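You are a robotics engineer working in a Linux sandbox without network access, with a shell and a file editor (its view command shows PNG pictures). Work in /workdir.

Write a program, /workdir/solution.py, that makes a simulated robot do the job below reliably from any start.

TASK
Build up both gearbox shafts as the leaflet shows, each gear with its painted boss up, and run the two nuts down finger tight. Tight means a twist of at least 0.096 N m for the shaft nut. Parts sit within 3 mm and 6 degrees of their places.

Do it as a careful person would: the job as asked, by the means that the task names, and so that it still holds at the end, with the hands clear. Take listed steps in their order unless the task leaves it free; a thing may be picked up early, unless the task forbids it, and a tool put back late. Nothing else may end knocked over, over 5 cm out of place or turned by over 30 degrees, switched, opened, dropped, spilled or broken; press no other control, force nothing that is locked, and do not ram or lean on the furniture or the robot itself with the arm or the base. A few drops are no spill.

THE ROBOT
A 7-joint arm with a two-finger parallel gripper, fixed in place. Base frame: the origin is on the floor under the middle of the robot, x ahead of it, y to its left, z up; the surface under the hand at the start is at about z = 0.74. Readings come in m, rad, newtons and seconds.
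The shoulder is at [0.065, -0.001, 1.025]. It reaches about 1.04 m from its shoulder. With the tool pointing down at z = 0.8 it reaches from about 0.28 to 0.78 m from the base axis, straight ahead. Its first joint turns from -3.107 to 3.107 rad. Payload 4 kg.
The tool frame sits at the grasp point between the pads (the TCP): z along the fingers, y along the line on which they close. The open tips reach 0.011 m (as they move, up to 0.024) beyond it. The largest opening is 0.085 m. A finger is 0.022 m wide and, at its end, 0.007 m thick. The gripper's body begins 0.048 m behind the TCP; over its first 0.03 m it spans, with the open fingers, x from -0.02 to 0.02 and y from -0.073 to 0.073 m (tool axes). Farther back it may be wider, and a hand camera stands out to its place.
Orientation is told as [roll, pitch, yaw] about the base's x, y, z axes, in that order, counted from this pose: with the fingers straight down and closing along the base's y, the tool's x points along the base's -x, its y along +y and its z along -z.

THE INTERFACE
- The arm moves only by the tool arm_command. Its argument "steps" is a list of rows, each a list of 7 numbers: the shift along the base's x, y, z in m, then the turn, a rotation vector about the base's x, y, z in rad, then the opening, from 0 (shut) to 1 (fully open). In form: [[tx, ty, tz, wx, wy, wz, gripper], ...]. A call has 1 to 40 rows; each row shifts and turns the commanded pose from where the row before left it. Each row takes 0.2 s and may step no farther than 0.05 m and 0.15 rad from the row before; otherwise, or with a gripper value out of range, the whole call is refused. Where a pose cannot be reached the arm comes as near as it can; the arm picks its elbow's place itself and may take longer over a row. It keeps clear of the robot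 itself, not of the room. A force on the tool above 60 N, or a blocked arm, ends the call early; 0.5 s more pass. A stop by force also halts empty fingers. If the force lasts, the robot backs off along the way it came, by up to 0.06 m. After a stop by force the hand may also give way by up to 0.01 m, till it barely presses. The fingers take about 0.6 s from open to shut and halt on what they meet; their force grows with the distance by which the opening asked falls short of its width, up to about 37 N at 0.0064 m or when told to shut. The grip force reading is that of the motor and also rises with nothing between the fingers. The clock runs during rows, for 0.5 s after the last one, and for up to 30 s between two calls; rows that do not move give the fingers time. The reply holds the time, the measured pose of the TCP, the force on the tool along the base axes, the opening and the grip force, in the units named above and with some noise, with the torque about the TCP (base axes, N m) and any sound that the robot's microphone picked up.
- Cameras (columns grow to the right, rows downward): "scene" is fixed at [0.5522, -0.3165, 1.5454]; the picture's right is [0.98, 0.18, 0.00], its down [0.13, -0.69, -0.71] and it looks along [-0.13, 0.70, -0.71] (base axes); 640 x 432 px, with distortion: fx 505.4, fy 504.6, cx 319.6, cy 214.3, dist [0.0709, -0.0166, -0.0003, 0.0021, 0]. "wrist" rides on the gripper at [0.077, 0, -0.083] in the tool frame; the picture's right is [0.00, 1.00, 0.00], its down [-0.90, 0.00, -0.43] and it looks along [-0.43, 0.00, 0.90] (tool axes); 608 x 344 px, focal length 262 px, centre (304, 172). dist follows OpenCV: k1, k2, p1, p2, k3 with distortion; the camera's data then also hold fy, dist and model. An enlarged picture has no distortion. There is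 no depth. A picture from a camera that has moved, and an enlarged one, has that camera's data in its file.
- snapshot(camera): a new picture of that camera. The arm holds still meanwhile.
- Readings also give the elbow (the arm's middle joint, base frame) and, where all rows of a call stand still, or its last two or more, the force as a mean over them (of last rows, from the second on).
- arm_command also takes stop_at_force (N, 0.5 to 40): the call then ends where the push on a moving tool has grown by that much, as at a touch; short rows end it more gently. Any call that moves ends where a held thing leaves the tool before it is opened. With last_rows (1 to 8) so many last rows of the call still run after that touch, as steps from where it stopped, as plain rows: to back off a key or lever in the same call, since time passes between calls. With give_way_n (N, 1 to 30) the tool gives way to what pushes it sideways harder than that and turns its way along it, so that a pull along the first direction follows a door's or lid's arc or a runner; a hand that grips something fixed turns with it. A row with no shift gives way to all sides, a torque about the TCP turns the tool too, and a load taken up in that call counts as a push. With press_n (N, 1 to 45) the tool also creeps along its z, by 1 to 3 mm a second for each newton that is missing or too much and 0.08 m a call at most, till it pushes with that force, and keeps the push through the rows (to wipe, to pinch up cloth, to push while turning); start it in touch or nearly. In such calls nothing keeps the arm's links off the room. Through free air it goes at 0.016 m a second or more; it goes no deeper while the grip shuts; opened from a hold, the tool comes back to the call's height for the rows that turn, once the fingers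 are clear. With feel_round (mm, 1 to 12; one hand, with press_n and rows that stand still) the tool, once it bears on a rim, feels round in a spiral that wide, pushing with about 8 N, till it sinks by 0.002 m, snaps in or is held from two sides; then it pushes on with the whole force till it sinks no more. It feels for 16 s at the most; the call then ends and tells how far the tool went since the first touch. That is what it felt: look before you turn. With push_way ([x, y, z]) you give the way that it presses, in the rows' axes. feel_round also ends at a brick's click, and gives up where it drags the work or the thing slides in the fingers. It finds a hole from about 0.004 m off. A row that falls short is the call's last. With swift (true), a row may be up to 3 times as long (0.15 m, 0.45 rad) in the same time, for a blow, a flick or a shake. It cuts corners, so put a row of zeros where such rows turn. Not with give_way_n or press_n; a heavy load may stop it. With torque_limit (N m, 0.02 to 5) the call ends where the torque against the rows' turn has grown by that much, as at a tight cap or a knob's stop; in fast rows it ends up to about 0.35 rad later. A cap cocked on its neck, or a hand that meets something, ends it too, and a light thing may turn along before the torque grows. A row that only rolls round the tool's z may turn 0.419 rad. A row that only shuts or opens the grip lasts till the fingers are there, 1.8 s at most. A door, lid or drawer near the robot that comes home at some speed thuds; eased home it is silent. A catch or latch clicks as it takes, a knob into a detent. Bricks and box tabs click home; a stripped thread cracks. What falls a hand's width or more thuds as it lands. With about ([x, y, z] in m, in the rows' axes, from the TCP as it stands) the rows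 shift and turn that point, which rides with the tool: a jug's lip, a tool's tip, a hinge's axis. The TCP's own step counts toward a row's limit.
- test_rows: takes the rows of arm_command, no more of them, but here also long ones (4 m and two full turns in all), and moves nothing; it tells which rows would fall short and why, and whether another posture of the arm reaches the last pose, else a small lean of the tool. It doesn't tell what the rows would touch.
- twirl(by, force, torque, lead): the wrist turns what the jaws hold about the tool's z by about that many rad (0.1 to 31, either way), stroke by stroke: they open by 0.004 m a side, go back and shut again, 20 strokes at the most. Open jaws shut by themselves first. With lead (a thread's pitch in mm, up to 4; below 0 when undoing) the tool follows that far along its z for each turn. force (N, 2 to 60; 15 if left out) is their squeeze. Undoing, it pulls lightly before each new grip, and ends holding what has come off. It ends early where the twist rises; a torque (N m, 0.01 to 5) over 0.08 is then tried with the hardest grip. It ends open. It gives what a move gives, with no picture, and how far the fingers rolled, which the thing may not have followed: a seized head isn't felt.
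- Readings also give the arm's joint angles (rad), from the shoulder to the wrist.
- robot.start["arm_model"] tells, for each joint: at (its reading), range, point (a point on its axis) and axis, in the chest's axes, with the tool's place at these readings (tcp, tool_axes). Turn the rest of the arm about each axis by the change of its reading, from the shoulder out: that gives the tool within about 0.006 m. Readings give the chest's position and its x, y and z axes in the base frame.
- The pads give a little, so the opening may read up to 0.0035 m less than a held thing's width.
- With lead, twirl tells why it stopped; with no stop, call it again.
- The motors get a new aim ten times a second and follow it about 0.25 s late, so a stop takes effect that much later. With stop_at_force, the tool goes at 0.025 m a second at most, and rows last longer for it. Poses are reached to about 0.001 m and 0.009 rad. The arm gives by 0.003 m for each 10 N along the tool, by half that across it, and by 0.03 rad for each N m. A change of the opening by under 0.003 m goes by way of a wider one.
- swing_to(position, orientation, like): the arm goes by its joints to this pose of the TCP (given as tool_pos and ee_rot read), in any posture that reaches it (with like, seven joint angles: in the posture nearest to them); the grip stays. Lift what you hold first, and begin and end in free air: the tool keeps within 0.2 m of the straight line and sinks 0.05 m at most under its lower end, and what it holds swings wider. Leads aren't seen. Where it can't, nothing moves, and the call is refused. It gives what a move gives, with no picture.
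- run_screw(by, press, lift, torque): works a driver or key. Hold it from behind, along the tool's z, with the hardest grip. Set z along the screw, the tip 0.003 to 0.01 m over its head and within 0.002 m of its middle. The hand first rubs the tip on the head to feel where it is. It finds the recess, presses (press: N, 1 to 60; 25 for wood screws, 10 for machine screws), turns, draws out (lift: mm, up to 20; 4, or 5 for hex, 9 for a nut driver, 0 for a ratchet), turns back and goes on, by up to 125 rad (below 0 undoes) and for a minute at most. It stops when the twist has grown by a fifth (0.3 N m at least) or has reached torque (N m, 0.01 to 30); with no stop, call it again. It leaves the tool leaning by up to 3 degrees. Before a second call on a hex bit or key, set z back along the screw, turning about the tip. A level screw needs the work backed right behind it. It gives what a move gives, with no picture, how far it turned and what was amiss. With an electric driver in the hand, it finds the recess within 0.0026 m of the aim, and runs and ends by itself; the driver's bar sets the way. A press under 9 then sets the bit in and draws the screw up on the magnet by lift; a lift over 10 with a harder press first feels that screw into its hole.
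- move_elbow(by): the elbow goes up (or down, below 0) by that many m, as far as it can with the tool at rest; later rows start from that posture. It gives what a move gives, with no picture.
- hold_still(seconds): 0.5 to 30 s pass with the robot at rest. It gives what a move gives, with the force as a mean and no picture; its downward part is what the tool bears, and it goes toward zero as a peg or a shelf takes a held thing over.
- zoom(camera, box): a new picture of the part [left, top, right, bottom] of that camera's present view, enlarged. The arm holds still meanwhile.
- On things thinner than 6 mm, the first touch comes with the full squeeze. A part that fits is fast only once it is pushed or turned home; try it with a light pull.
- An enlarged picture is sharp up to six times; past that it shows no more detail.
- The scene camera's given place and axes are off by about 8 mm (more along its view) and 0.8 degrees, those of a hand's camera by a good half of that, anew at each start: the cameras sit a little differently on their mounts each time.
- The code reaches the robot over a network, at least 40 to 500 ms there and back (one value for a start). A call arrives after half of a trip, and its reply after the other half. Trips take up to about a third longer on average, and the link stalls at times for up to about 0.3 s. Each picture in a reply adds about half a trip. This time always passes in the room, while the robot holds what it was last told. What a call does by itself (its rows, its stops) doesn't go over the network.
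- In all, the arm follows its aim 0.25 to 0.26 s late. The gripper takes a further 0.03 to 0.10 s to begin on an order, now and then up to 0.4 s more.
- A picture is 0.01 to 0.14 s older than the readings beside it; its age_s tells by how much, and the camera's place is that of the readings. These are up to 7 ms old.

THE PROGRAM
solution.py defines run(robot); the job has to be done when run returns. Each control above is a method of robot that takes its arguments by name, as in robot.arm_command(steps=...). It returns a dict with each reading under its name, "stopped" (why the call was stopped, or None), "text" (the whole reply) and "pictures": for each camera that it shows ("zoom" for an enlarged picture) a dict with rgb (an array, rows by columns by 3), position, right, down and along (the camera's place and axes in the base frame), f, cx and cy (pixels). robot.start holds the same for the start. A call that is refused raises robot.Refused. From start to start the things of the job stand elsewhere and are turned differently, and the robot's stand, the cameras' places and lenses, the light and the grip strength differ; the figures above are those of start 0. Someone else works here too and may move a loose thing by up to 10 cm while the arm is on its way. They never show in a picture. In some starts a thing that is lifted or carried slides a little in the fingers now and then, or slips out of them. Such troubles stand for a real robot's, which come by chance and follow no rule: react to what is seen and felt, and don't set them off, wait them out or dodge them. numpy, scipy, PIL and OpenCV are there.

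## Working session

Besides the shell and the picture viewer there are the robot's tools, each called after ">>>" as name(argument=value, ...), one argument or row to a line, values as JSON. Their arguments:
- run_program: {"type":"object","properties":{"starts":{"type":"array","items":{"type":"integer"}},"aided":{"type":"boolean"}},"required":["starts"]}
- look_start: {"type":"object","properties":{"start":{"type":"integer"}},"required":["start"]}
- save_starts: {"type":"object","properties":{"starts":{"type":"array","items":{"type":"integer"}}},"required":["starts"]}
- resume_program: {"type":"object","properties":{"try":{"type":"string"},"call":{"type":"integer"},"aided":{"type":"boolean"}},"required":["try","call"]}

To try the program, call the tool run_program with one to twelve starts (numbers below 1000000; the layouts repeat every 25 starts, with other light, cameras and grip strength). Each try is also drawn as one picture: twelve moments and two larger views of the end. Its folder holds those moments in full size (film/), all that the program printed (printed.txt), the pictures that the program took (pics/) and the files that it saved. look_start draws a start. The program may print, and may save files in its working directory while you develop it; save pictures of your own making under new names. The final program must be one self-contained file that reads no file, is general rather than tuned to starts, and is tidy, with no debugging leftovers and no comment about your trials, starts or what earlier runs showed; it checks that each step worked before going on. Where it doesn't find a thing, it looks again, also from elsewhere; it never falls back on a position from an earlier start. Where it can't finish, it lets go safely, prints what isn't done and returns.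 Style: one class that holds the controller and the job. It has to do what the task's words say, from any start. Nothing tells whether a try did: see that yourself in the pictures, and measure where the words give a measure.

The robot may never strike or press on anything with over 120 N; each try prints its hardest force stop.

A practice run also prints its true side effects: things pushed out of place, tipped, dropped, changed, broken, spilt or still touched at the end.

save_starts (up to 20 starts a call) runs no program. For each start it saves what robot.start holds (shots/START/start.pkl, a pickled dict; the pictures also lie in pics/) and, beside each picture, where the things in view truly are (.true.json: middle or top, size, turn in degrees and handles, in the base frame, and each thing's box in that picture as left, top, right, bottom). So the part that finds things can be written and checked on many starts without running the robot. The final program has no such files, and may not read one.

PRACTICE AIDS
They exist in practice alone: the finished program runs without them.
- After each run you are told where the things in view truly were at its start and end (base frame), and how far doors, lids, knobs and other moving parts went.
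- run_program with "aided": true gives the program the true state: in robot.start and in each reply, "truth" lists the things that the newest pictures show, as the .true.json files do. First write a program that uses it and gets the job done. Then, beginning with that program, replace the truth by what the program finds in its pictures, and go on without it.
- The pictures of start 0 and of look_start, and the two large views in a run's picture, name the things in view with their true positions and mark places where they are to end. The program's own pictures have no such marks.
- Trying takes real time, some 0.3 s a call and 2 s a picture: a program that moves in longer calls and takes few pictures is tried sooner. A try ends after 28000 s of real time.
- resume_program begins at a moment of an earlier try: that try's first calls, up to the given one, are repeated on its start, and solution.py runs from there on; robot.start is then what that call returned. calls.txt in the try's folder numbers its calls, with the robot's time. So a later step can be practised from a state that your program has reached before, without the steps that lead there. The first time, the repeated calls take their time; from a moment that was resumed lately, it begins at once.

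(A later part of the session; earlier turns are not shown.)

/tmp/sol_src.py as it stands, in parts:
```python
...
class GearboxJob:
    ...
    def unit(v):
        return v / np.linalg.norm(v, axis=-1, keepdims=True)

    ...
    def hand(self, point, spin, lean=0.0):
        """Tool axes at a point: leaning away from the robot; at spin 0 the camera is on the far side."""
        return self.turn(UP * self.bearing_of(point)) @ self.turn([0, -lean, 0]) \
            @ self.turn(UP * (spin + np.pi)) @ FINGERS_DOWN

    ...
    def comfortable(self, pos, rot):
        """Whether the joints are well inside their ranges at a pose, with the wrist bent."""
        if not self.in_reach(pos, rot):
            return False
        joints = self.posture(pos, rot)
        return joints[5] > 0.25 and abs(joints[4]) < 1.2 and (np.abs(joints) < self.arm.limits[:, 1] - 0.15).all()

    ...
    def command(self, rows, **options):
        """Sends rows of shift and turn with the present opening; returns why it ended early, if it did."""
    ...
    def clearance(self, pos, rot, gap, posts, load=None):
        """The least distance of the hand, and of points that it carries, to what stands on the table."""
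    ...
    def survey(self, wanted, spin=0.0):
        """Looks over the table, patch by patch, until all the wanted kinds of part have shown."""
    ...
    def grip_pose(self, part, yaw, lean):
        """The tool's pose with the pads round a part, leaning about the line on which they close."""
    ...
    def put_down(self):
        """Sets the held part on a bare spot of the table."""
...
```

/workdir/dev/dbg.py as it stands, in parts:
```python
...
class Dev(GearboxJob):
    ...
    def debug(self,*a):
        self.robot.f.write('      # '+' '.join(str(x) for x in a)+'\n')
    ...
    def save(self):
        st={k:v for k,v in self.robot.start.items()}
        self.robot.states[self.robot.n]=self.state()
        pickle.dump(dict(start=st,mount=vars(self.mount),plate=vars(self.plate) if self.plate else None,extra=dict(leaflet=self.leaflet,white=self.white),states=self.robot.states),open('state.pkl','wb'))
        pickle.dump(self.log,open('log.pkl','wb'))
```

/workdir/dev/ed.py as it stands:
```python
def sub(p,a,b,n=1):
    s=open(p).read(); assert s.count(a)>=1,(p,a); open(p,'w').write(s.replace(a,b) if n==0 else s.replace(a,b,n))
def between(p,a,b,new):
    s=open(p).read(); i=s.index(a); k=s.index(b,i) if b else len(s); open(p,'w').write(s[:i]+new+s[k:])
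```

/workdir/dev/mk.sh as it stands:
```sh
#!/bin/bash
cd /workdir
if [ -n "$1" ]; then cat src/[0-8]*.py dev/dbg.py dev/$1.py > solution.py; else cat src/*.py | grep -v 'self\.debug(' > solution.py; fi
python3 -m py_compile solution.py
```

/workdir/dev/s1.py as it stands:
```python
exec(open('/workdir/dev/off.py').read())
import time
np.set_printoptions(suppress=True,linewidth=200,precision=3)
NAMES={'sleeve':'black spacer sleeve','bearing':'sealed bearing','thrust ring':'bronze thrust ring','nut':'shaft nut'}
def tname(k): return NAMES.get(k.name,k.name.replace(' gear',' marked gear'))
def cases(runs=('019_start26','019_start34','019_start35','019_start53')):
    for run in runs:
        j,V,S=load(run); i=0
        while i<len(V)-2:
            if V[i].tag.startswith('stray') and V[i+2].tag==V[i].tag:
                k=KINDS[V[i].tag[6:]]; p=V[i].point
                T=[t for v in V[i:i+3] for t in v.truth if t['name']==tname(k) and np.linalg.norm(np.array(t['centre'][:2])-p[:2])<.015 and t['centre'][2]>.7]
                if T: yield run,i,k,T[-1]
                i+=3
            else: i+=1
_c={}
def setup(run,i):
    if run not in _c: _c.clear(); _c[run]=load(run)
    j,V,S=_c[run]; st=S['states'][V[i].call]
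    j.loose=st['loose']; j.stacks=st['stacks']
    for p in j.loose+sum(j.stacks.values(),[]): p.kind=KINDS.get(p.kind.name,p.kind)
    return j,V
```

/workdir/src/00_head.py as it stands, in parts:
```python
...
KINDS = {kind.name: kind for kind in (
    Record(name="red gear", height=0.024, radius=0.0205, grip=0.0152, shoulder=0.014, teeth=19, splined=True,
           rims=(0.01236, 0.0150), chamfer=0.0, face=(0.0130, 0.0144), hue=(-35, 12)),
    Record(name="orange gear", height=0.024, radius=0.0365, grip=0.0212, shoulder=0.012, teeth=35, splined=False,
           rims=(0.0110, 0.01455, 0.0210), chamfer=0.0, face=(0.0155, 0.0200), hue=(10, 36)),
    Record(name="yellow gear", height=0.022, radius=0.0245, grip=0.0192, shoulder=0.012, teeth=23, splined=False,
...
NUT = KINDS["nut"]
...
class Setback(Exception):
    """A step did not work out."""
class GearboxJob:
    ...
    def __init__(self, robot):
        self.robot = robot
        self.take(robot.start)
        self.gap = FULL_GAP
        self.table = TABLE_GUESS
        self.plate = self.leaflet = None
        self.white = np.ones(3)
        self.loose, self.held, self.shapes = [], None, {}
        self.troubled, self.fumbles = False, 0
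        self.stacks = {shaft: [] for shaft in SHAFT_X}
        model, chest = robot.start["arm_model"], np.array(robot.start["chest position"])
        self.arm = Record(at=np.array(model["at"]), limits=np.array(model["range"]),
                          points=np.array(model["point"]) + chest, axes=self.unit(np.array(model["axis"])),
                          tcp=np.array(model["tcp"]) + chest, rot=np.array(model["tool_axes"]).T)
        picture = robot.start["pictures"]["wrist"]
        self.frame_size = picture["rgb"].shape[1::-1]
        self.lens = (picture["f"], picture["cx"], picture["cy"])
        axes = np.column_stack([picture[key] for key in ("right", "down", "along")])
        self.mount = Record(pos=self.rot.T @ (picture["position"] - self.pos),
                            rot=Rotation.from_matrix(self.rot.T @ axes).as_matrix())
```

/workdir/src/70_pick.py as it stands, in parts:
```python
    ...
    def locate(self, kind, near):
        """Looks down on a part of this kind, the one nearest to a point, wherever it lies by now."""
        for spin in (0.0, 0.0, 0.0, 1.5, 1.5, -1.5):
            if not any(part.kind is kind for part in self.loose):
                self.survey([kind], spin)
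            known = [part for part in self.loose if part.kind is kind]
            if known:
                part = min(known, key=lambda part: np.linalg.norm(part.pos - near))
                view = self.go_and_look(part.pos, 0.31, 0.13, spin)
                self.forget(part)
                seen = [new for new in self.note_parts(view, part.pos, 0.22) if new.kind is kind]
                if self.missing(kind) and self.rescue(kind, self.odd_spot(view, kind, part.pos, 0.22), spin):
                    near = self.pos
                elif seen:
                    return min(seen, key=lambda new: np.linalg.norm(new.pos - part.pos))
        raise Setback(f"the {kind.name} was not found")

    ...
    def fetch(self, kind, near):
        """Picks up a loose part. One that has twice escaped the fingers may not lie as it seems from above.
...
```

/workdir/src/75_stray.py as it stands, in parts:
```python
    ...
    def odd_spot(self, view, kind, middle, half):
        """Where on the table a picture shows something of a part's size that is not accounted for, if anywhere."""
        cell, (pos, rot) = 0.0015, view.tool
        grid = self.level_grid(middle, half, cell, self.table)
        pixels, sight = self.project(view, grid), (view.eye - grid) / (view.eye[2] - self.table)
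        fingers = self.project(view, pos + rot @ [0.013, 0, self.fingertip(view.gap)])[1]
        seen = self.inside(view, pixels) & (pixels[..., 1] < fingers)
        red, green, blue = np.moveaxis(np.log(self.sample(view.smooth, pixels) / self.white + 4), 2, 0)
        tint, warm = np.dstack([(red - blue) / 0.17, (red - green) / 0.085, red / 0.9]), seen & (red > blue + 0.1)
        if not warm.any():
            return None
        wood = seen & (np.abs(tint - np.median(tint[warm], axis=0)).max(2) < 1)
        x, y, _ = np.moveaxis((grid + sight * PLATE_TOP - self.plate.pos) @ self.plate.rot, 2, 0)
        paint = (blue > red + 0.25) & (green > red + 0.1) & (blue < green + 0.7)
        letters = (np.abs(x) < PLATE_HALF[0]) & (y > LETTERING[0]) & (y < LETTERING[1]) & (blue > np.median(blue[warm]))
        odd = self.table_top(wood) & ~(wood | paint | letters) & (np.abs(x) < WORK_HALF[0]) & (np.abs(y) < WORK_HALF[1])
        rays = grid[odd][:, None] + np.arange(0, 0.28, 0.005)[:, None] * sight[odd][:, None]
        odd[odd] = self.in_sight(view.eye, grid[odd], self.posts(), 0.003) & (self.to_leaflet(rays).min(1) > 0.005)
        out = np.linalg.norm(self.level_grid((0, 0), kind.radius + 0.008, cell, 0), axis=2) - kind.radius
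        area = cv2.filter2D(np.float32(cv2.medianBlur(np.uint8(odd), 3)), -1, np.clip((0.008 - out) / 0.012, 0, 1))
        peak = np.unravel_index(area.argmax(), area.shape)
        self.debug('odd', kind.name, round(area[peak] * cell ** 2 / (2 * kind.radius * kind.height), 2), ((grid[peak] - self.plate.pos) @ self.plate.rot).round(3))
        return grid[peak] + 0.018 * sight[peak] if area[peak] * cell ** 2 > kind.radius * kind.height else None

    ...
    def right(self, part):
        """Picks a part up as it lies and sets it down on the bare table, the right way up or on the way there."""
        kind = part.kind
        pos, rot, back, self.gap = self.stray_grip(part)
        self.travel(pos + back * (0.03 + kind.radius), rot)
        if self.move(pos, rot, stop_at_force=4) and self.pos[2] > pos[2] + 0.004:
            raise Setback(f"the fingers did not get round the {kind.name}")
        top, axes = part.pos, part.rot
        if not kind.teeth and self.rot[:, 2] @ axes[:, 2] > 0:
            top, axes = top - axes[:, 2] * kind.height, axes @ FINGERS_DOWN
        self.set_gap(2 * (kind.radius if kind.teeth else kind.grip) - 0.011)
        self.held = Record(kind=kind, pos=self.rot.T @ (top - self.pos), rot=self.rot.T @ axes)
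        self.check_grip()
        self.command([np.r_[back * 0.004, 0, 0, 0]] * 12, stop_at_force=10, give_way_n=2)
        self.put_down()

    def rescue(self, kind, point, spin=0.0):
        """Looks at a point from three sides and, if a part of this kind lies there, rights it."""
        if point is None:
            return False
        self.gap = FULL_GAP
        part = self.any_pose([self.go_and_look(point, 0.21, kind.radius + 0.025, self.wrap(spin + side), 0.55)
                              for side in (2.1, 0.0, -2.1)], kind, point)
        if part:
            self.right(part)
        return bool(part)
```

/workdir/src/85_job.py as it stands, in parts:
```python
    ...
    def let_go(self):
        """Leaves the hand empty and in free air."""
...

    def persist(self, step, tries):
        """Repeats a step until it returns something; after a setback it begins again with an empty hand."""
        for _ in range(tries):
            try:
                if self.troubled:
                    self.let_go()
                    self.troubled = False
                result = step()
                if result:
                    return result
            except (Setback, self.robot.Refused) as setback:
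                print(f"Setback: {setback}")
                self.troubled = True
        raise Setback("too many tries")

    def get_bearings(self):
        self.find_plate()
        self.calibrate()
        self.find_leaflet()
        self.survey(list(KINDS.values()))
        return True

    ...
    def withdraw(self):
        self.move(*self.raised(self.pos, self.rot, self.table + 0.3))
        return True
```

View /workdir/runs/022_start56/film.png

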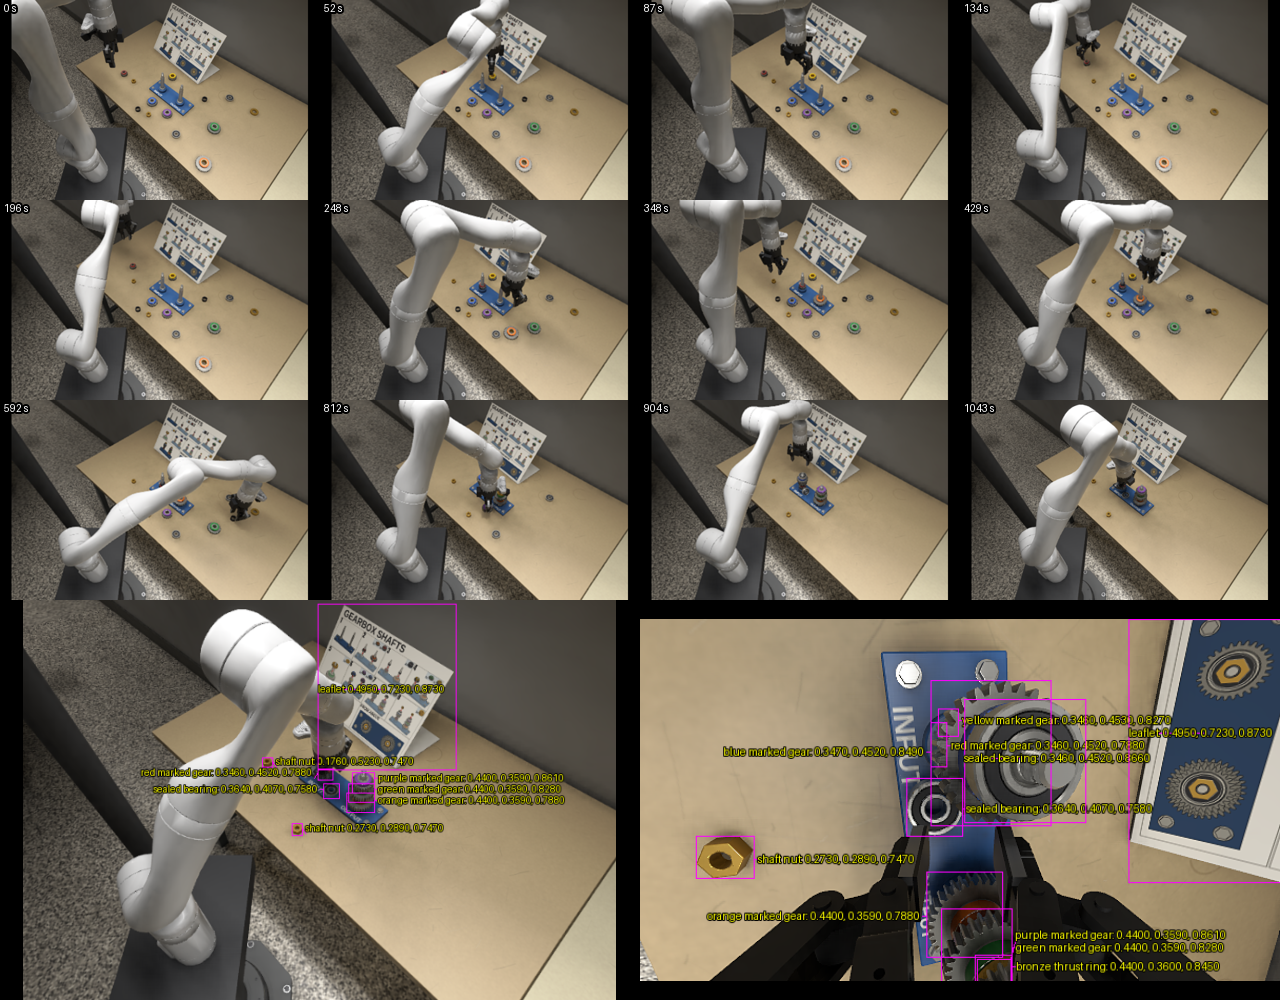

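```bash
cd /workdir && python3 - <<'E'
exec(open('dev/ed.py').read())
p='src/75_stray.py'
sub(p,'''        self.command([np.r_[back * 0.004, 0, 0, 0]] * 12, stop_at_force=10, give_way_n=2)
        self.put_down()
''','''        self.draw_out()
        self.put_down()

    def draw_out(self):
        """Lifts the held part the way that leaves most room, as it may lie under the rim of a gear."""
        posts, load, gap = self.posts(), self.load(), self.reading["finger_gap"]
        ways = self.unit(np.array([(x, y, 1.0) for x, y in product((0, -1, 1, -3, 3), repeat=2)]))
        way = max(ways, key=lambda way: sum(min(0.003, self.clearance(self.pos + way * far, self.rot, gap, posts, load))
                                            for far in np.arange(0.005, 0.05, 0.005)))
        self.command([np.r_[way * 0.004, 0, 0, 0]] * 12, stop_at_force=10, give_way_n=2)
''')
E
python3 - <<'E'
exec(open('/workdir/dev/s1.py').read())
print([(k.name[:3],t['tilt']) for run,i,k,t in cases()])
E
cat dev/e12.py | sed -n 30,80p; dev/mk.sh e15
```

```text
[('yel', 16), ('gre', 38), ('thr', 180), ('pur', 0), ('bea', 0), ('bea', 0), ('nut', 90), ('nut', 90), ('red', 0), ('ora', 0), ('sle', 90), ('sle', 0), ('yel', 31), ('gre', 180), ('thr', 0), ('blu', 0), ('pur', 0), ('bea', 180), ('bea', 162), ('nut', 90), ('nut', 90), ('red', 27), ('ora', 0), ('sle', 0), ('yel', 0), ('gre', 0), ('thr', 0), ('blu', 13), ('pur', 0), ('bea', 157), ('bea', 0), ('red', 90), ('ora', 18), ('sle', 0), ('sle', 90), ('yel', 180), ('gre', 141), ('thr', 0), ('blu', 0), ('pur', 0), ('bea', 17)]
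    def shots(self,tag,kind,p):
        self.tag=tag+' '+kind.name
        self.go_and_look(np.array([*p[:2],self.table+.012]),0.31,0.13)
        print(tag,kind.name,truth_near(self,p))
        self.views_round(np.array(truth_near(self,p)[1])+np.random.uniform(-.006,.006,3),kind.radius)
    def tumble(self,part,want):
        self.want=want; self.loose=[p for p in self.loose if np.linalg.norm((p.pos-part.pos)[:2])>.03]
        self.right(part); self.want=None
        return self.left
def run(robot):
    j=Tumbler(robot)
    try:
        j.get_bearings()
        for name in ('nut','sleeve','bearing','thrust ring','red gear','blue gear','orange gear','yellow gear'):
            k=KINDS[name]; j.tag='prep'
            try:
                p=j.tumble(j.locate(k,j.plate.pos),[np.pi/2*-1,-1.5,-1.4,-1.3])
                j.shots('side',k,p.pos-p.rot[:,2]*k.height/2)
                if name in('red gear','blue gear','orange gear'):
                    j.tag='prep'; p=j.tumble(p,[np.pi,np.pi-.15,np.pi-.3,np.pi-.45,np.pi-.6])
                    j.shots('down',k,p.pos-p.rot[:,2]*k.height/2)
            except Setback as e:
                print(name,'SETBACK',e); j.want=None; j.let_go()
    finally: j.save()
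```

```bash
cd /workdir && tail -qn1 runs/019_start34/calls.txt runs/019_start53/calls.txt runs/019_start26/calls.txt; cat > dev/e16.py <<'E'
def run(robot):
    RUN,CALL=open('/workdir/dev/resume.txt').read().split()
    KINDS['dropped']=NUT
    j=Dev(robot,RUN,int(CALL)); j.troubled=False; del KINDS['dropped']
    j.loose=[]; j.held=None
    import builtins
    def p(*a):
        j.debug('PRINT',*a); builtins.print(j.tag,*a)
    globals()['print']=p
    j.get_bearings=lambda:(j.survey(list(KINDS.values())),True)[1]
    try: j.run()
    finally:
        builtins.print('clock',j.reading.get('clock'),'calls',j.robot.n); j.save()
E
dev/mk.sh e16; echo "019_start53 $(tail -n1 runs/019_start53/calls.txt | cut -d' ' -f1)" | tee dev/resume.txt
```

```text
374 789.0 s zoom
344 704.0 s arm_command
345 687.0 s zoom
019_start53 344
```

>>> resume_program(
  try="019_start53",
  call=344,
  aided=true,
)

```text
start 53: the program crashed; ended at 6655 s after 2034 calls; force stops 0; side effects: none; picture: runs/023_start53/film.png
truly, at the start (base frame, m): red marked gear middle [0.462, -0.028, 0.752], turned 45.0 degrees; black spacer sleeve middle [0.69, 0.227, 0.748], turned -21.0 degrees; yellow marked gear middle [0.615, 0.229, 0.751], turned -112.0 degrees; blue marked gear middle [0.453, 0.242, 0.751], turned -177.0 degrees; sealed bearing middle [0.559, 0.309, 0.746], turned 179.0 degrees; orange marked gear middle [0.663, -0.242, 0.752], turned -98.0 degrees; black spacer sleeve middle [0.483, 0.125, 0.748], turned -6.0 degrees; green marked gear middle [0.764, -0.308, 0.752], turned 86.0 degrees; bronze thrust ring middle [0.709, -0.411, 0.745], turned 130.0 degrees; purple marked gear middle [0.474, -0.414, 0.751], turned 169.0 degrees; sealed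 bearing middle [0.546, -0.236, 0.746], turned -154.0 degrees; shaft nut middle [0.381, 0.153, 0.747], turned -12.0 degrees; shaft nut middle [0.717, -0.093, 0.747], turned 152.0 degrees
truly, at the end (base frame, m): red marked gear middle [0.615, 0.025, 0.788], turned 90.0 degrees; black spacer sleeve middle [0.615, 0.025, 0.808], turned 18.0 degrees; yellow marked gear middle [0.653, -0.289, 0.751], turned -86.0 degrees; blue marked gear middle [0.598, 0.137, 0.751], turned 110.0 degrees; sealed bearing middle [0.694, -0.052, 0.746], turned 126.0 degrees; orange marked gear middle [0.615, -0.107, 0.788], turned -15.0 degrees; black spacer sleeve middle [0.615, -0.107, 0.808], turned 160.0 degrees; green marked gear middle [0.658, -0.235, 0.756], turned -86.0 degrees; bronze thrust ring middle [0.618, -0.17, 0.757], turned 89.0 degrees; purple marked gear middle [0.528, 0.024, 0.751], turned 125.0 degrees; sealed bearing middle [0.62, 0.114, 0.759], turned -177.0 degrees; shaft nut middle [0.381, 0.153, 0.747], turned -12.0 degrees; shaft nut middle [0.716, 0.06, 0.747], turned -150.0 degrees
orange gear O Setback: the orange gear is no longer where it was
sleeve O Setback: the sleeve is not in the fingers
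sleeve O Setback: the sleeve is not in the fingers
yellow gear I Setback: the yellow gear was not found
yellow gear I Setback: the yellow gear was not found
yellow gear I Setback: the yellow gear was not found
yellow gear I Setback: the yellow gear was not found
yellow gear I Setback: the yellow gear was not found
yellow gear I Setback: the yellow gear was not found
yellow gear I Setback: the yellow gear was not found
yellow gear I Setback: the yellow gear was not found
yellow gear I Setback: the fingers did not get round the yellow gear
yellow gear I Setback: the yellow gear was not found
yellow gear I Setback: the yellow gear was not found
yellow gear I Setback: the yellow gear was not found
yellow gear I Setback: the yellow gear was not found
yellow gear I Setback: the yellow gear was not found
yellow gear I Not done: yellow gear on the INPUT shaft; green gear on the OUTPUT shaft; thrust ring on the OUTPUT shaft; blue gear on the INPUT shaft; purple gear on the OUTPUT shaft; bearing on the INPUT shaft; bearing on the OUTPUT shaft; nut on the INPUT shaft; nut on the OUTPUT shaft
clock 6655.1 calls 2378
Traceback (most recent call last):
  File "solution.py", line 1425, in run
    builtins.print('clock',j.reading.get('clock'),'calls',j.robot.n); j.save()
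                                                                      ~~~~~~^^
  File "solution.py", line 1411, in save
    pickle.dump(dict(start=st,mount=vars(self.mount),plate=vars(self.plate) if self.plate else None,extra=dict(leaflet=self.leaflet,white=self.white),states=self.robot.states),open('state.pkl','wb'))
    ~~~~~~~~~~~^^^^^^^^^^^^^^^^^^^^^^^^^^^^^^^^^^^^^^^^^^^^^^^^^^^^^^^^^^^^^^^^^^^^^^^^^^^^^^^^^^^^^^^^^^^^^^^^^^^^^^^^^^^^^^^^^^^^^^^^^^^^^^^^^^^^^^^^^^^^^^^^^^^^^^^^^^^^^^^^^^^^^^^^^^^^^^^^^^^^^^^^
AttributeError: Can't get local object 'run.<locals>.<lambda>'
```

```bash
cd /workdir && n=$(grep -n "\[yellow gear I\]" runs/023_start53/trace.txt | head -1 | cut -d: -f1); tail -n +$n runs/023_start53/trace.txt | grep -E "^ +#" | head -60 | cut -c1-130; echo; head -n $n runs/023_start53/trace.txt | grep -E "^ +# (odd|pose|grip|put|close|PRINT)" | cut -c1-130
```

```text
      # odd yellow gear 0.0 [ 0.   -0.23  0.  ]
      # odd yellow gear 0.13 [-0.123 -0.023  0.   ]
      # odd yellow gear 0.01 [-0.113 -0.049  0.   ]
      # odd yellow gear 1.52 [0.204 0.036 0.   ]
      # pose yellow gear 0.12 [ 0.6483 -0.2471  0.7652] [0.206 0.034 0.025] tilt 148.0
      # odd yellow gear 0.27 [0.255 0.051 0.   ]
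      # odd yellow gear 2.03 [0.198 0.036 0.   ]
      # pose yellow gear 0.13 [ 0.6452 -0.2566  0.7597] [0.216 0.03  0.02 ] tilt 80.0
      # odd yellow gear 0.0 [ 0.   -0.23  0.  ]
      # odd yellow gear 0.1 [-0.126 -0.     0.   ]
      # odd yellow gear 0.04 [-0.156 -0.248  0.   ]
      # odd yellow gear 2.02 [0.221 0.018 0.   ]
      # pose yellow gear 0.12 [ 0.6414 -0.2579  0.7671] [0.217 0.027 0.027] tilt 83.0
      # odd yellow gear 0.31 [0.254 0.05  0.   ]
      # odd yellow gear 2.05 [0.199 0.036 0.   ]
      # pose yellow gear 0.12 [ 0.6439 -0.2569  0.7596] [0.216 0.029 0.02 ] tilt 83.0
      # odd yellow gear 0.0 [ 0.   -0.23  0.  ]
      # odd yellow gear 0.12 [-0.123 -0.024  0.   ]
      # odd yellow gear 0.1 [ 0.102 -0.044  0.   ]
      # odd yellow gear 1.91 [0.219 0.018 0.   ]
      # pose yellow gear 0.12 [ 0.6479 -0.2625  0.7684] [0.222 0.033 0.029] tilt 65.0
      # odd yellow gear 0.24 [0.257 0.051 0.   ]
      # odd yellow gear 2.04 [0.198 0.035 0.   ]
      # pose yellow gear 0.12 [ 0.6516 -0.2491  0.7706] [0.208 0.037 0.031] tilt 145.0
      # odd yellow gear 0.0 [ 0.   -0.23  0.  ]
      # odd yellow gear 0.0 [ 0.   -0.44  0.  ]
      # odd yellow gear 0.0 [ 0.156 -0.047  0.   ]
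      # odd yellow gear 0.08 [0.014 0.039 0.   ]
      # odd yellow gear 2.01 [0.206 0.024 0.   ]
      # pose yellow gear 0.12 [ 0.6351 -0.2599  0.7655] [0.219 0.02  0.026] tilt 63.0
      # odd yellow gear 0.06 [0.277 0.015 0.   ]
      # odd yellow gear 0.0 [ 0.   -0.23  0.  ]
      # odd yellow gear 0.0 [ 0.   -0.44  0.  ]
      # odd yellow gear 0.0 [ 0.156 -0.047  0.   ]
      # odd yellow gear 0.09 [0.006 0.044 0.   ]
      # odd yellow gear 2.02 [0.206 0.024 0.   ]
      # pose yellow gear 0.11 [ 0.6491 -0.2499  0.7716] [0.209 0.034 0.032] tilt 142.0
      # odd yellow gear 0.05 [0.277 0.015 0.   ]
      # odd yellow gear 0.02 [-0.12  -0.026  0.   ]
      # odd yellow gear 0.0 [ 0.   -0.44  0.  ]
      # odd yellow gear 0.16 [0.127 0.015 0.   ]
      # odd yellow gear 0.32 [0.116 0.003 0.   ]
      # odd yellow gear 2.04 [0.195 0.036 0.   ]
      # pose yellow gear 0.11 [ 0.6457 -0.2509  0.7712] [0.21  0.031 0.031] tilt 143.0
      # odd yellow gear 0.32 [0.259 0.03  0.   ]
      # PRINT Setback: the yellow gear was not found
      # LET GO
      # odd yellow gear 0.0 [ 0.   -0.23  0.  ]
      # odd yellow gear 0.1 [-0.126 -0.     0.   ]
      # odd yellow gear 0.0 [ 0.151 -0.05   0.   ]
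      # odd yellow gear 2.01 [0.219 0.018 0.   ]
      # pose yellow gear 0.13 [ 0.6424 -0.2563  0.7601] [0.215 0.028 0.02 ] tilt 83.0
      # odd yellow gear 0.29 [0.255 0.05  0.   ]
      # odd yellow gear 2.04 [0.199 0.036 0.   ]
      # pose yellow gear 0.13 [ 0.6448 -0.2569  0.7613] [0.216 0.03  0.021] tilt 79.0
      # odd yellow gear 0.0 [ 0.   -0.23  0.  ]
      # odd yellow gear 0.13 [-0.126 -0.     0.   ]
      # odd yellow gear 0.01 [-0.116 -0.026  0.   ]
      # odd yellow gear 1.96 [0.219 0.018 0.   ]
      # pose yellow gear 0.12 [ 0.6479 -0.2624  0.7684] [0.221 0.033 0.029] tilt 65.0

      # odd red gear 0.0 [ 0.   -0.23  0.  ]
      # odd red gear 0.21 [-0.131  0.018  0.   ]
      # odd red gear 1.08 [ 0.198 -0.159  0.   ]
      # pose red gear 0.37 [ 0.4619 -0.2291  0.7616] [ 0.188 -0.153  0.022] tilt 90.0
      # grip 0.002 -0.75 lean 0.4 slant 1.27
      # put down [ 0.18 -0.14  0.  ] lean 0.67 tilt 0.6
      # close red gear 0.75 0.97 [-0.3  0.2  0. ] [2.618 0.    0.044]
      # close orange gear 0.5 0.5 [3.7 1.2 0. ] [0.785 0.    0.056]
      # PRINT Setback: the orange gear is no longer where it was
      # odd orange gear 2.13 [ 0.137 -0.061  0.   ]
      # pose orange gear 0.5 [ 0.5558 -0.1815  0.7626] [ 0.141 -0.059  0.023] tilt 15.0
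      # grip 0.002 0.07 lean 0.0 slant 0.26
      # put down [ 0.2  -0.06  0.  ] lean 0.11 tilt 0.15
      # close orange gear 0.87 1.0 [-0.4  0.5  0. ] [2.618 0.    0.056]
      # odd sleeve 1.32 [-0.049  0.067  0.   ]
      # pose sleeve 0.44 [0.6829 0.0125 0.7539] [-0.054  0.068  0.014] tilt 88.0
      # grip 0.002 -0.73 lean 0.74 slant 0.83
      # put down [-0.06  0.14  0.  ] lean 0.83 tilt 0.0
      # odd sleeve 0.0 [ 0.161 -0.08   0.   ]
      # close sleeve 0.64 0.96 [1. 0. 0.] [0.524 0.    0.042]
      # odd sleeve 0.0 [ 0.   -0.23  0.  ]
      # odd sleeve 0.54 [-0.116  0.003  0.   ]
      # pose sleeve 0.35 [0.6093 0.0994 0.767 ] [-0.14  -0.006  0.027] tilt 17.0
      # grip 0.002 0.05 lean 0.2 slant 0.21
      # PRINT Setback: the sleeve is not in the fingers
      # odd sleeve 0.81 [-0.153  0.015  0.   ]
      # pose sleeve 0.32 [0.6196 0.1132 0.7567] [-0.154  0.004  0.017] tilt 43.0
      # odd sleeve 0.0 [ 0.   -0.23  0.  ]
      # odd sleeve 0.64 [-0.137  0.016  0.   ]
      # pose sleeve 0.33 [0.6191 0.1128 0.7559] [-0.154  0.004  0.016] tilt 41.0
      # odd sleeve 0.08 [-0.146  0.007  0.   ]
      # odd sleeve 1.84 [0.234 0.011 0.   ]
      # pose sleeve 0.16 [ 0.6477 -0.2505  0.7552] [0.21  0.033 0.015] tilt 89.0
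      # odd sleeve 0.66 [0.251 0.05  0.   ]
      # pose sleeve 0.24 [ 0.6522 -0.2857  0.7556] [0.245 0.037 0.016] tilt 15.0
      # odd sleeve 1.88 [0.189 0.045 0.   ]
      # pose sleeve 0.16 [ 0.649  -0.2495  0.7468] [0.209 0.034 0.007] tilt 17.0
      # odd sleeve 0.0 [ 0.   -0.23  0.  ]
      # odd sleeve 0.19 [-0.126 -0.021  0.   ]
      # odd sleeve 0.01 [ 0.141 -0.047  0.   ]
      # odd sleeve 1.81 [0.24  0.015 0.   ]
      # pose sleeve 0.21 [ 0.6529 -0.2855  0.7553] [0.245 0.038 0.015] tilt 15.0
      # odd sleeve 0.57 [0.252 0.05  0.   ]
      # pose sleeve 0.23 [ 0.6522 -0.2853  0.755 ] [0.244 0.037 0.015] tilt 16.0
      # odd sleeve 1.88 [0.201 0.032 0.   ]
      # pose sleeve 0.16 [ 0.6464 -0.2486  0.7514] [0.208 0.032 0.012] tilt 86.0
      # odd sleeve 0.0 [ 0.   -0.23  0.  ]
      # odd sleeve 0.0 [ 0.   -0.44  0.  ]
      # odd sleeve 0.32 [-0.021  0.026  0.   ]
      # odd sleeve 0.87 [-0.025  0.012  0.   ]
      # pose sleeve 0.51 [ 0.6315 -0.0107  0.7599] [-0.03   0.017  0.02 ] tilt 1.0
      # grip 0.002 -0.09 lean 0.3 slant 0.31
      # put down [-0.04  0.12  0.  ] lean 0.3 tilt 0.0
      # PRINT Setback: the sleeve is not in the fingers
      # close sleeve 0.7 0.97 [0.8 1.1 0. ] [ 1.571 -0.1    0.042]
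```

View /workdir/runs/023_start53/film.png

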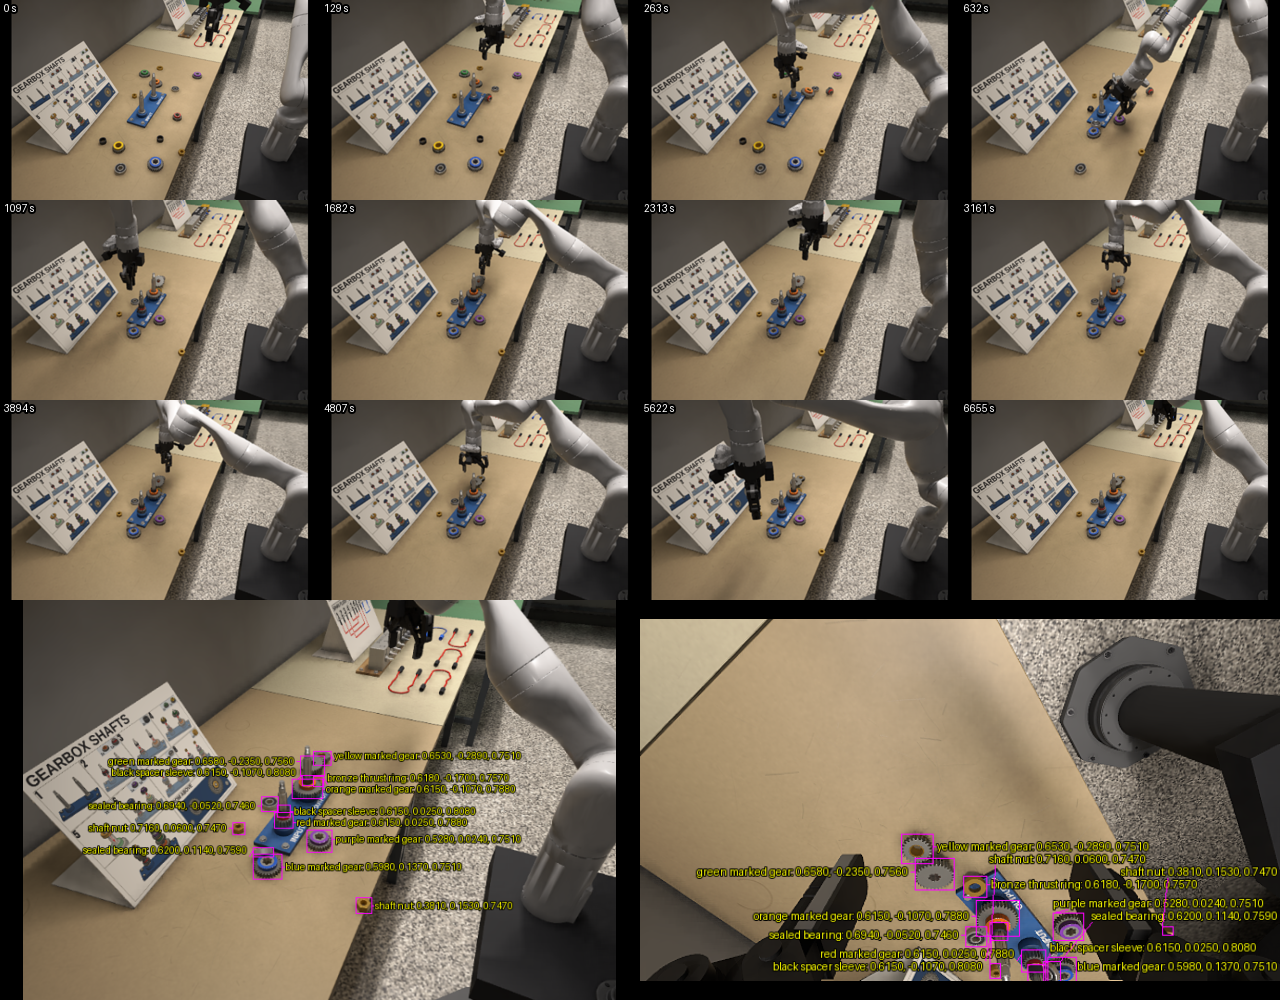

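```bash
cd /workdir && n=$(grep -n "put down \[-0.04  0.12" runs/023_start53/trace.txt | head -1 | cut -d: -f1); sed -n "$((n-4)),$((n+5))p" runs/023_start53/trace.txt | cut -c1-300
python3 - <<'E'
exec(open('dev/ed.py').read())
p='src/75_stray.py'
sub(p,'''        peak = np.unravel_index(area.argmax(), area.shape)
        self.debug('odd\'''','''        for point in self.examined:
            area[np.linalg.norm((grid + 0.018 * sight - point)[..., :2], axis=2) < 0.035] = 0
        peak = np.unravel_index(area.argmax(), area.shape)
        self.debug('odd\'''')
sub(p,'''        if part:
            self.right(part)
        return bool(part)''','''        if part:
            self.right(part)
        else:
            self.examined.append(point)
        return bool(part)''')
p='src/70_pick.py'
sub(p,'''        for spin in (0.0, 0.0, 0.0, 1.5, 1.5, -1.5):
''','''        self.examined = []
        for spin in (0.0, 0.0, 0.0, 1.5, -1.5):
''')
sub('src/00_head.py','self.loose, self.held, self.shapes = [], None, {}','self.loose, self.examined, self.held, self.shapes = [], [], None, {}')
p='src/85_job.py'
between(p,'    def persist(','    def get_bearings','''    def persist(self, step, tries):
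        """Repeats a step until it returns something; after a setback it begins again with an empty hand."""
        setbacks = []
        for _ in range(tries):
            try:
                if self.troubled:
                    self.let_go()
                    self.troubled = False
                result = step()
                if result:
                    return result
            except (Setback, self.robot.Refused) as setback:
                print(f"Setback: {setback}")
                self.troubled = True
                setbacks.append(str(setback))
                if setbacks[-5:].count(str(setback)) == 5:
                    break
        raise Setback("too many tries")

''')
E
cat > dev/e16.py <<'E'
def run(robot):
    RUN,CALL,*names=open('/workdir/dev/resume.txt').read().split()
    KINDS['dropped']=NUT
    j=Dev(robot,RUN,int(CALL)); j.troubled=False; del KINDS['dropped']
    j.loose=[]; j.held=None
    import builtins
    def p(*a):
        j.debug('PRINT',*a); builtins.print(j.tag,*a)
    globals()['print']=p
    try:
        j.survey(list(KINDS.values()))
        for n in names:
            k=KINDS[n.replace('_',' ')]; j.tag=n
            try: j.persist(lambda:j.fetch(k,j.plate.pos) or j.put_down() or True,2)
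            except Setback: pass
        j.withdraw()
    finally:
        builtins.print('clock',j.reading.get('clock'),'calls',j.robot.n); j.save()
E
dev/mk.sh e16; echo "019_start53 344 green_gear yellow_gear" > dev/resume.txt
```

```text
616 t=1380.1 [sleeve O] arm_command {'rows': 7, 'sum': [-0.01, 0.35, -76.17, 0.0, -0.0, 0.0], 'g': np.float64(0.04)} -> [0.6448, -0.0167, 0.8246] [-0.012, -0.304, 2.702] F[1.1, -0.1, -0.1] T[-0.04, 0.02, -0.03] g0.0403 0.0 
617 t=1382.7 [sleeve O] arm_command {'stop_at_force': 4, 'rows': 6, 'sum': [-0.28, 0.33, -44.29, 0.0, -0.0, -0.0], 'g': np.float64(0.04)} -> [0.6426, -0.0164, 0.7804] [-0.012, -0.304, 2.702] F[0.2, -0.3, 0.7] T[0.03, -0.02, -0.02] g0.0403 0.1 
618 t=1384.1 [sleeve O] arm_command {'rows': 3, 'sum': [0.0, 0.0, 0.0, 0.0, 0.0, 0.0], 'g': np.float64(0.017)} -> [0.6426, -0.0164, 0.7806] [-0.019, -0.297, 2.704] F[0.21, 0.27, 0.07] T[0.0, 0.03, 0.01] g0.0279 27.5 
619 t=1387.5 [sleeve O] arm_command {'stop_at_force': 10, 'give_way_n': 2, 'rows': 12, 'sum': [33.94, 0.0, 33.94, 0.0, 0.0, 0.0], 'g': np.float64(0.017)} -> [0.6758, -0.0159, 0.8139] [-0.018, -0.297, 2.704] F[-0.8, -0.9, -0.7] T[0.0, 0.01, 0.02] g0.0279 28.1 
      # put down [-0.04  0.12  0.  ] lean 0.3 tilt 0.0
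620 t=1390.5 [sleeve O] arm_command {'rows': 14, 'sum': [59.21, 2.16, 4.66, 0.01, -0.01, -1.13], 'g': np.float64(0.017)} -> [0.7268, -0.0152, 0.8175] [0.004, -0.288, 1.717] F[0.2, -0.3, -0.7] T[-0.02, -0.01, -0.01] g0.0176 0.1 stopped in row 12: the held thing left the tool; the commanded pose is no
      # PRINT Setback: the sleeve is not in the fingers
      # LET GO
621 t=1391.8 [sleeve O] arm_command {'rows': 3, 'sum': [0.0, 0.0, 0.0, 0.0, 0.0, 0.0], 'g': np.float64(0.0256)} -> [0.7268, -0.0151, 0.8176] [0.004, -0.288, 1.717] F[-0.05, -0.02, -0.11] T[-0.01, 0.01, -0.02] g0.0256 0.0 
622 t=1395.7 [sleeve O] arm_command {'rows': 16, 'sum': [5.43, -3.86, 154.24, -0.28, -0.29, 1.38], 'g': np.float64(0.0256)} -> [0.7314, -0.0178, 0.9716] [-0.003, 0.056, 3.114] F[0.3, -0.6, 0.0] T[-0.04, 0.0, 0.04] g0.0256 0.0 
```

>>> resume_program(
  try="019_start53",
  call=344,
  aided=true,
)

```text
start 53: the program ran to its end; ended at 1194 s after 195 calls; force stops 0; side effects: none; picture: runs/024_start53/film.png
truly, at the start (base frame, m): red marked gear middle [0.462, -0.028, 0.752], turned 45.0 degrees; black spacer sleeve middle [0.69, 0.227, 0.748], turned -21.0 degrees; yellow marked gear middle [0.615, 0.229, 0.751], turned -112.0 degrees; blue marked gear middle [0.453, 0.242, 0.751], turned -177.0 degrees; sealed bearing middle [0.559, 0.309, 0.746], turned 179.0 degrees; orange marked gear middle [0.663, -0.242, 0.752], turned -98.0 degrees; black spacer sleeve middle [0.483, 0.125, 0.748], turned -6.0 degrees; green marked gear middle [0.764, -0.308, 0.752], turned 86.0 degrees; bronze thrust ring middle [0.709, -0.411, 0.745], turned 130.0 degrees; purple marked gear middle [0.474, -0.414, 0.751], turned 169.0 degrees; sealed bearing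 middle [0.546, -0.236, 0.746], turned -154.0 degrees; shaft nut middle [0.381, 0.153, 0.747], turned -12.0 degrees; shaft nut middle [0.717, -0.093, 0.747], turned 152.0 degrees
truly, at the end (base frame, m): red marked gear middle [0.458, -0.234, 0.761], turned 53.0 degrees; black spacer sleeve middle [0.682, 0.012, 0.754], turned 11.0 degrees; yellow marked gear middle [0.635, -0.322, 0.751], turned -45.0 degrees; blue marked gear middle [0.598, 0.137, 0.751], turned 110.0 degrees; sealed bearing middle [0.694, -0.052, 0.746], turned 126.0 degrees; orange marked gear middle [0.556, -0.181, 0.761], turned -149.0 degrees; black spacer sleeve middle [0.632, -0.011, 0.76], turned 98.0 degrees; green marked gear middle [0.695, -0.242, 0.752], turned -179.0 degrees; bronze thrust ring middle [0.618, -0.17, 0.757], turned 89.0 degrees; purple marked gear middle [0.528, 0.024, 0.751], turned 125.0 degrees; sealed bearing middle [0.605, 0.102, 0.764], turned -143.0 degrees; shaft nut middle [0.381, 0.153, 0.747], turned -12.0 degrees; shaft nut middle [0.716, 0.06, 0.747], turned -150.0 degrees
yellow_gear Setback: the yellow gear is not in the fingers
clock 1194.3 calls 539
```

```bash
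cd /workdir; grep -E "^ +#" runs/024_start53/trace.txt | cut -c1-130; n=$(grep -n "PRINT Setback" runs/024_start53/trace.txt | head -1 | cut -d: -f1); sed -n "$((n-8)),$((n+1))p" runs/024_start53/trace.txt | cut -c1-300; python3 - <<'E'
import pickle
L=pickle.load(open('/workdir/runs/024_start53/log.pkl','rb'))
last=None
for i,l in enumerate(L):
    T=[(t['name'][:5],t['centre'],t['tilt']) for t in l['truth'] if t['name'][:5] in('green','yello')]
    if T!=last and len(T)==2: print(i,l['call'],T); last=T
E
```

```text
      # STRAIGHTEN [-0.222, 1.386, -1.829, 0.784, -1.503, -1.854, 3.054]
      # odd green gear 0.0 [ 0.   -0.23  0.  ]
      # odd green gear 0.15 [-0.123  0.015  0.   ]
      # odd green gear 0.8 [ 0.203 -0.153  0.   ]
      # pose green gear 0.16 [ 0.4603 -0.2322  0.7666] [ 0.191 -0.154  0.027] tilt 85.0
      # odd green gear 2.22 [0.222 0.023 0.   ]
      # pose green gear 0.27 [ 0.6469 -0.2461  0.7638] [0.205 0.032 0.024] tilt 141.0
      # grip 0.002 -1.1 lean 1.03 slant 1.53
      # put down [0.22 0.02 0.  ] lean 0.78 tilt 0.75
      # put down [0.2  0.04 0.  ] lean 0.78 tilt 0.75
      # odd green gear 2.13 [0.202 0.036 0.   ]
      # pose green gear 0.47 [ 0.6541 -0.237   0.7641] [0.196 0.039 0.024] tilt 23.0
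      # grip 0.002 0.07 lean 0.0 slant 0.4
      # put down [0.2  0.04 0.  ] lean 0.25 tilt 0.15
      # put down [0.2  0.06 0.  ] lean 0.25 tilt 0.15
      # odd green gear 1.94 [0.202 0.056 0.   ]
      # pose green gear 0.43 [ 0.6767 -0.2376  0.7631] [0.197 0.062 0.023] tilt 22.0
      # grip 0.002 0.07 lean 0.0 slant 0.39
      # put down [0.2  0.06 0.  ] lean 0.23 tilt 0.15
      # put down [0.2  0.08 0.  ] lean 0.23 tilt 0.15
      # close green gear 0.79 0.98 [-0.6  0.3  0. ] [2.88  0.    0.056]
      # put down [0.2  0.08 0.  ] lean 0.0 tilt 0.0
      # odd yellow gear 0.0 [ 0.   -0.23  0.  ]
      # odd yellow gear 0.21 [-0.129  0.018  0.   ]
      # odd yellow gear 1.1 [ 0.198 -0.159  0.   ]
      # pose yellow gear 0.22 [ 0.4629 -0.2267  0.7569] [ 0.186 -0.152  0.017] tilt 94.0
      # grip 0.002 -0.86 lean 0.4 slant 1.34
      # PRINT Setback: the yellow gear is not in the fingers
      # LET GO
      # odd yellow gear 1.0 [ 0.191 -0.163  0.   ]
      # pose yellow gear 0.2 [ 0.4589 -0.2317  0.7569] [ 0.191 -0.156  0.017] tilt 92.0
      # odd yellow gear 0.0 [ 0.   -0.23  0.  ]
      # odd yellow gear 0.22 [-0.129  0.018  0.   ]
      # odd yellow gear 0.36 [ 0.231 -0.186  0.   ]
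      # odd yellow gear 1.77 [0.257 0.033 0.   ]
      # pose yellow gear 0.34 [ 0.6527 -0.289   0.7514] [0.248 0.038 0.012] tilt 180.0
      # grip 0.002 -1.68 lean 1.0 slant 2.15
      # put down [0.26 0.02 0.  ] lean 0.58 tilt 1.57
      # odd yellow gear 1.07 [0.262 0.011 0.   ]
      # pose yellow gear 0.35 [ 0.6338 -0.3076  0.7651] [0.267 0.019 0.025] tilt 88.0
      # grip 0.002 -0.06 lean 1.0 slant 0.53
      # put down [0.28 0.02 0.  ] lean 0.23 tilt 0.3
      # close yellow gear 0.82 0.98 [-0.3  0.8  0. ] [2.618 0.    0.052]
      # put down [0.28 0.02 0.  ] lean 0.0 tilt 0.0
465 t=None [yellow_gear] zoom {'camera': 'wrist', 'box': [194, 139, 413, 263]} -> None None FNone TNone gNone None pic 30
466 t=1007.6 [yellow_gear] arm_command {'rows': 22, 'sum': [-59.92, 6.54, 0.03, -0.0, 0.0, -2.1], 'g': np.float64(0.085)} -> [0.4301, -0.2453, 0.8565] [-0.002, 0.0, 0.52] F[0.3, 0.0, 0.5] T[0.0, -0.01, -0.01] g0.0853 0.1 
467 t=None [yellow_gear] zoom {'camera': 'wrist', 'box': [196, 139, 413, 262]} -> None None FNone TNone gNone None pic 31
      # pose yellow gear 0.22 [ 0.4629 -0.2267  0.7569] [ 0.186 -0.152  0.017] tilt 94.0
      # grip 0.002 -0.86 lean 0.4 slant 1.34
468 t=1017.5 [yellow_gear] arm_command {'rows': 21, 'sum': [43.95, 32.52, -30.43, -0.45, 0.3, 1.96], 'g': np.float64(0.061)} -> [0.4729, -0.2132, 0.8248] [0.272, 0.293, 2.562] F[0.8, -1.0, 0.0] T[0.01, -0.02, -0.01] g0.0612 0.0 
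469 t=1020.4 [yellow_gear] arm_command {'stop_at_force': 4, 'rows': 6, 'sum': [-8.2, -10.75, -52.3, 0.0, 0.0, 0.0], 'g': np.float64(0.061)} -> [0.4654, -0.2241, 0.7746] [0.272, 0.293, 2.562] F[0.0, 0.0, -0.2] T[0.0, -0.01, -0.03] g0.0612 0.0 
470 t=1021.8 [yellow_gear] arm_command {'rows': 3, 'sum': [0.0, 0.0, 0.0, 0.0, 0.0, 0.0], 'g': np.float64(0.038)} -> [0.4654, -0.2241, 0.7746] [0.272, 0.293, 2.562] F[0.02, -0.14, 0.07] T[-0.01, 0.01, -0.02] g0.0399 4.1 
      # PRINT Setback: the yellow gear is not in the fingers
      # LET GO
0 348 [('yello', [0.652, -0.288, 0.751], 180), ('green', [0.647, -0.246, 0.763], 141)]
16 395 [('yello', [0.652, -0.289, 0.751], 180), ('green', [0.655, -0.237, 0.764], 23)]
20 418 [('yello', [0.653, -0.289, 0.751], 180), ('green', [0.677, -0.238, 0.763], 21)]
24 441 [('yello', [0.653, -0.289, 0.751], 180), ('green', [0.696, -0.245, 0.752], 0)]
26 457 [('yello', [0.653, -0.289, 0.751], 180), ('green', [0.695, -0.242, 0.752], 0)]
43 507 [('yello', [0.634, -0.307, 0.765], 90), ('green', [0.695, -0.242, 0.752], 0)]
47 524 [('yello', [0.631, -0.32, 0.751], 0), ('green', [0.695, -0.242, 0.752], 0)]
```

```bash
cd /workdir && cat > dev/e17.py <<'E'
class Clumsy(Dev):
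    leaned=False
    def assemble(self,kind,shaft):
        self.leaned=False
        return super().assemble(kind,shaft)
    def thread_on(self,shaft,yaw,deepest):
        off={'red gear':30,'green gear':12,'blue gear':-20,'purple gear':-8}.get(self.held.kind.name,0)
        return super().thread_on(shaft,yaw+np.radians(off),deepest)
    def plan_grip(self,part):
        yaw,lean,gap=super().plan_grip(part)
        if part.kind is NUT and not self.leaned:
            self.leaned=True
            for l in (.4,-.4):
                if self.comfortable(*self.grip_pose(part,yaw,l)): return yaw,l,gap
        return yaw,lean,gap
def run(robot):
    j=Clumsy(robot)
    import builtins
    def p(*a):
        j.debug('PRINT',*a); builtins.print(j.tag,*a)
    globals()['print']=p
    try: j.run()
    finally:
        builtins.print('clock',j.reading.get('clock'),'calls',j.robot.n); j.save()
E
dev/mk.sh e17
```

```text
(no output)
```

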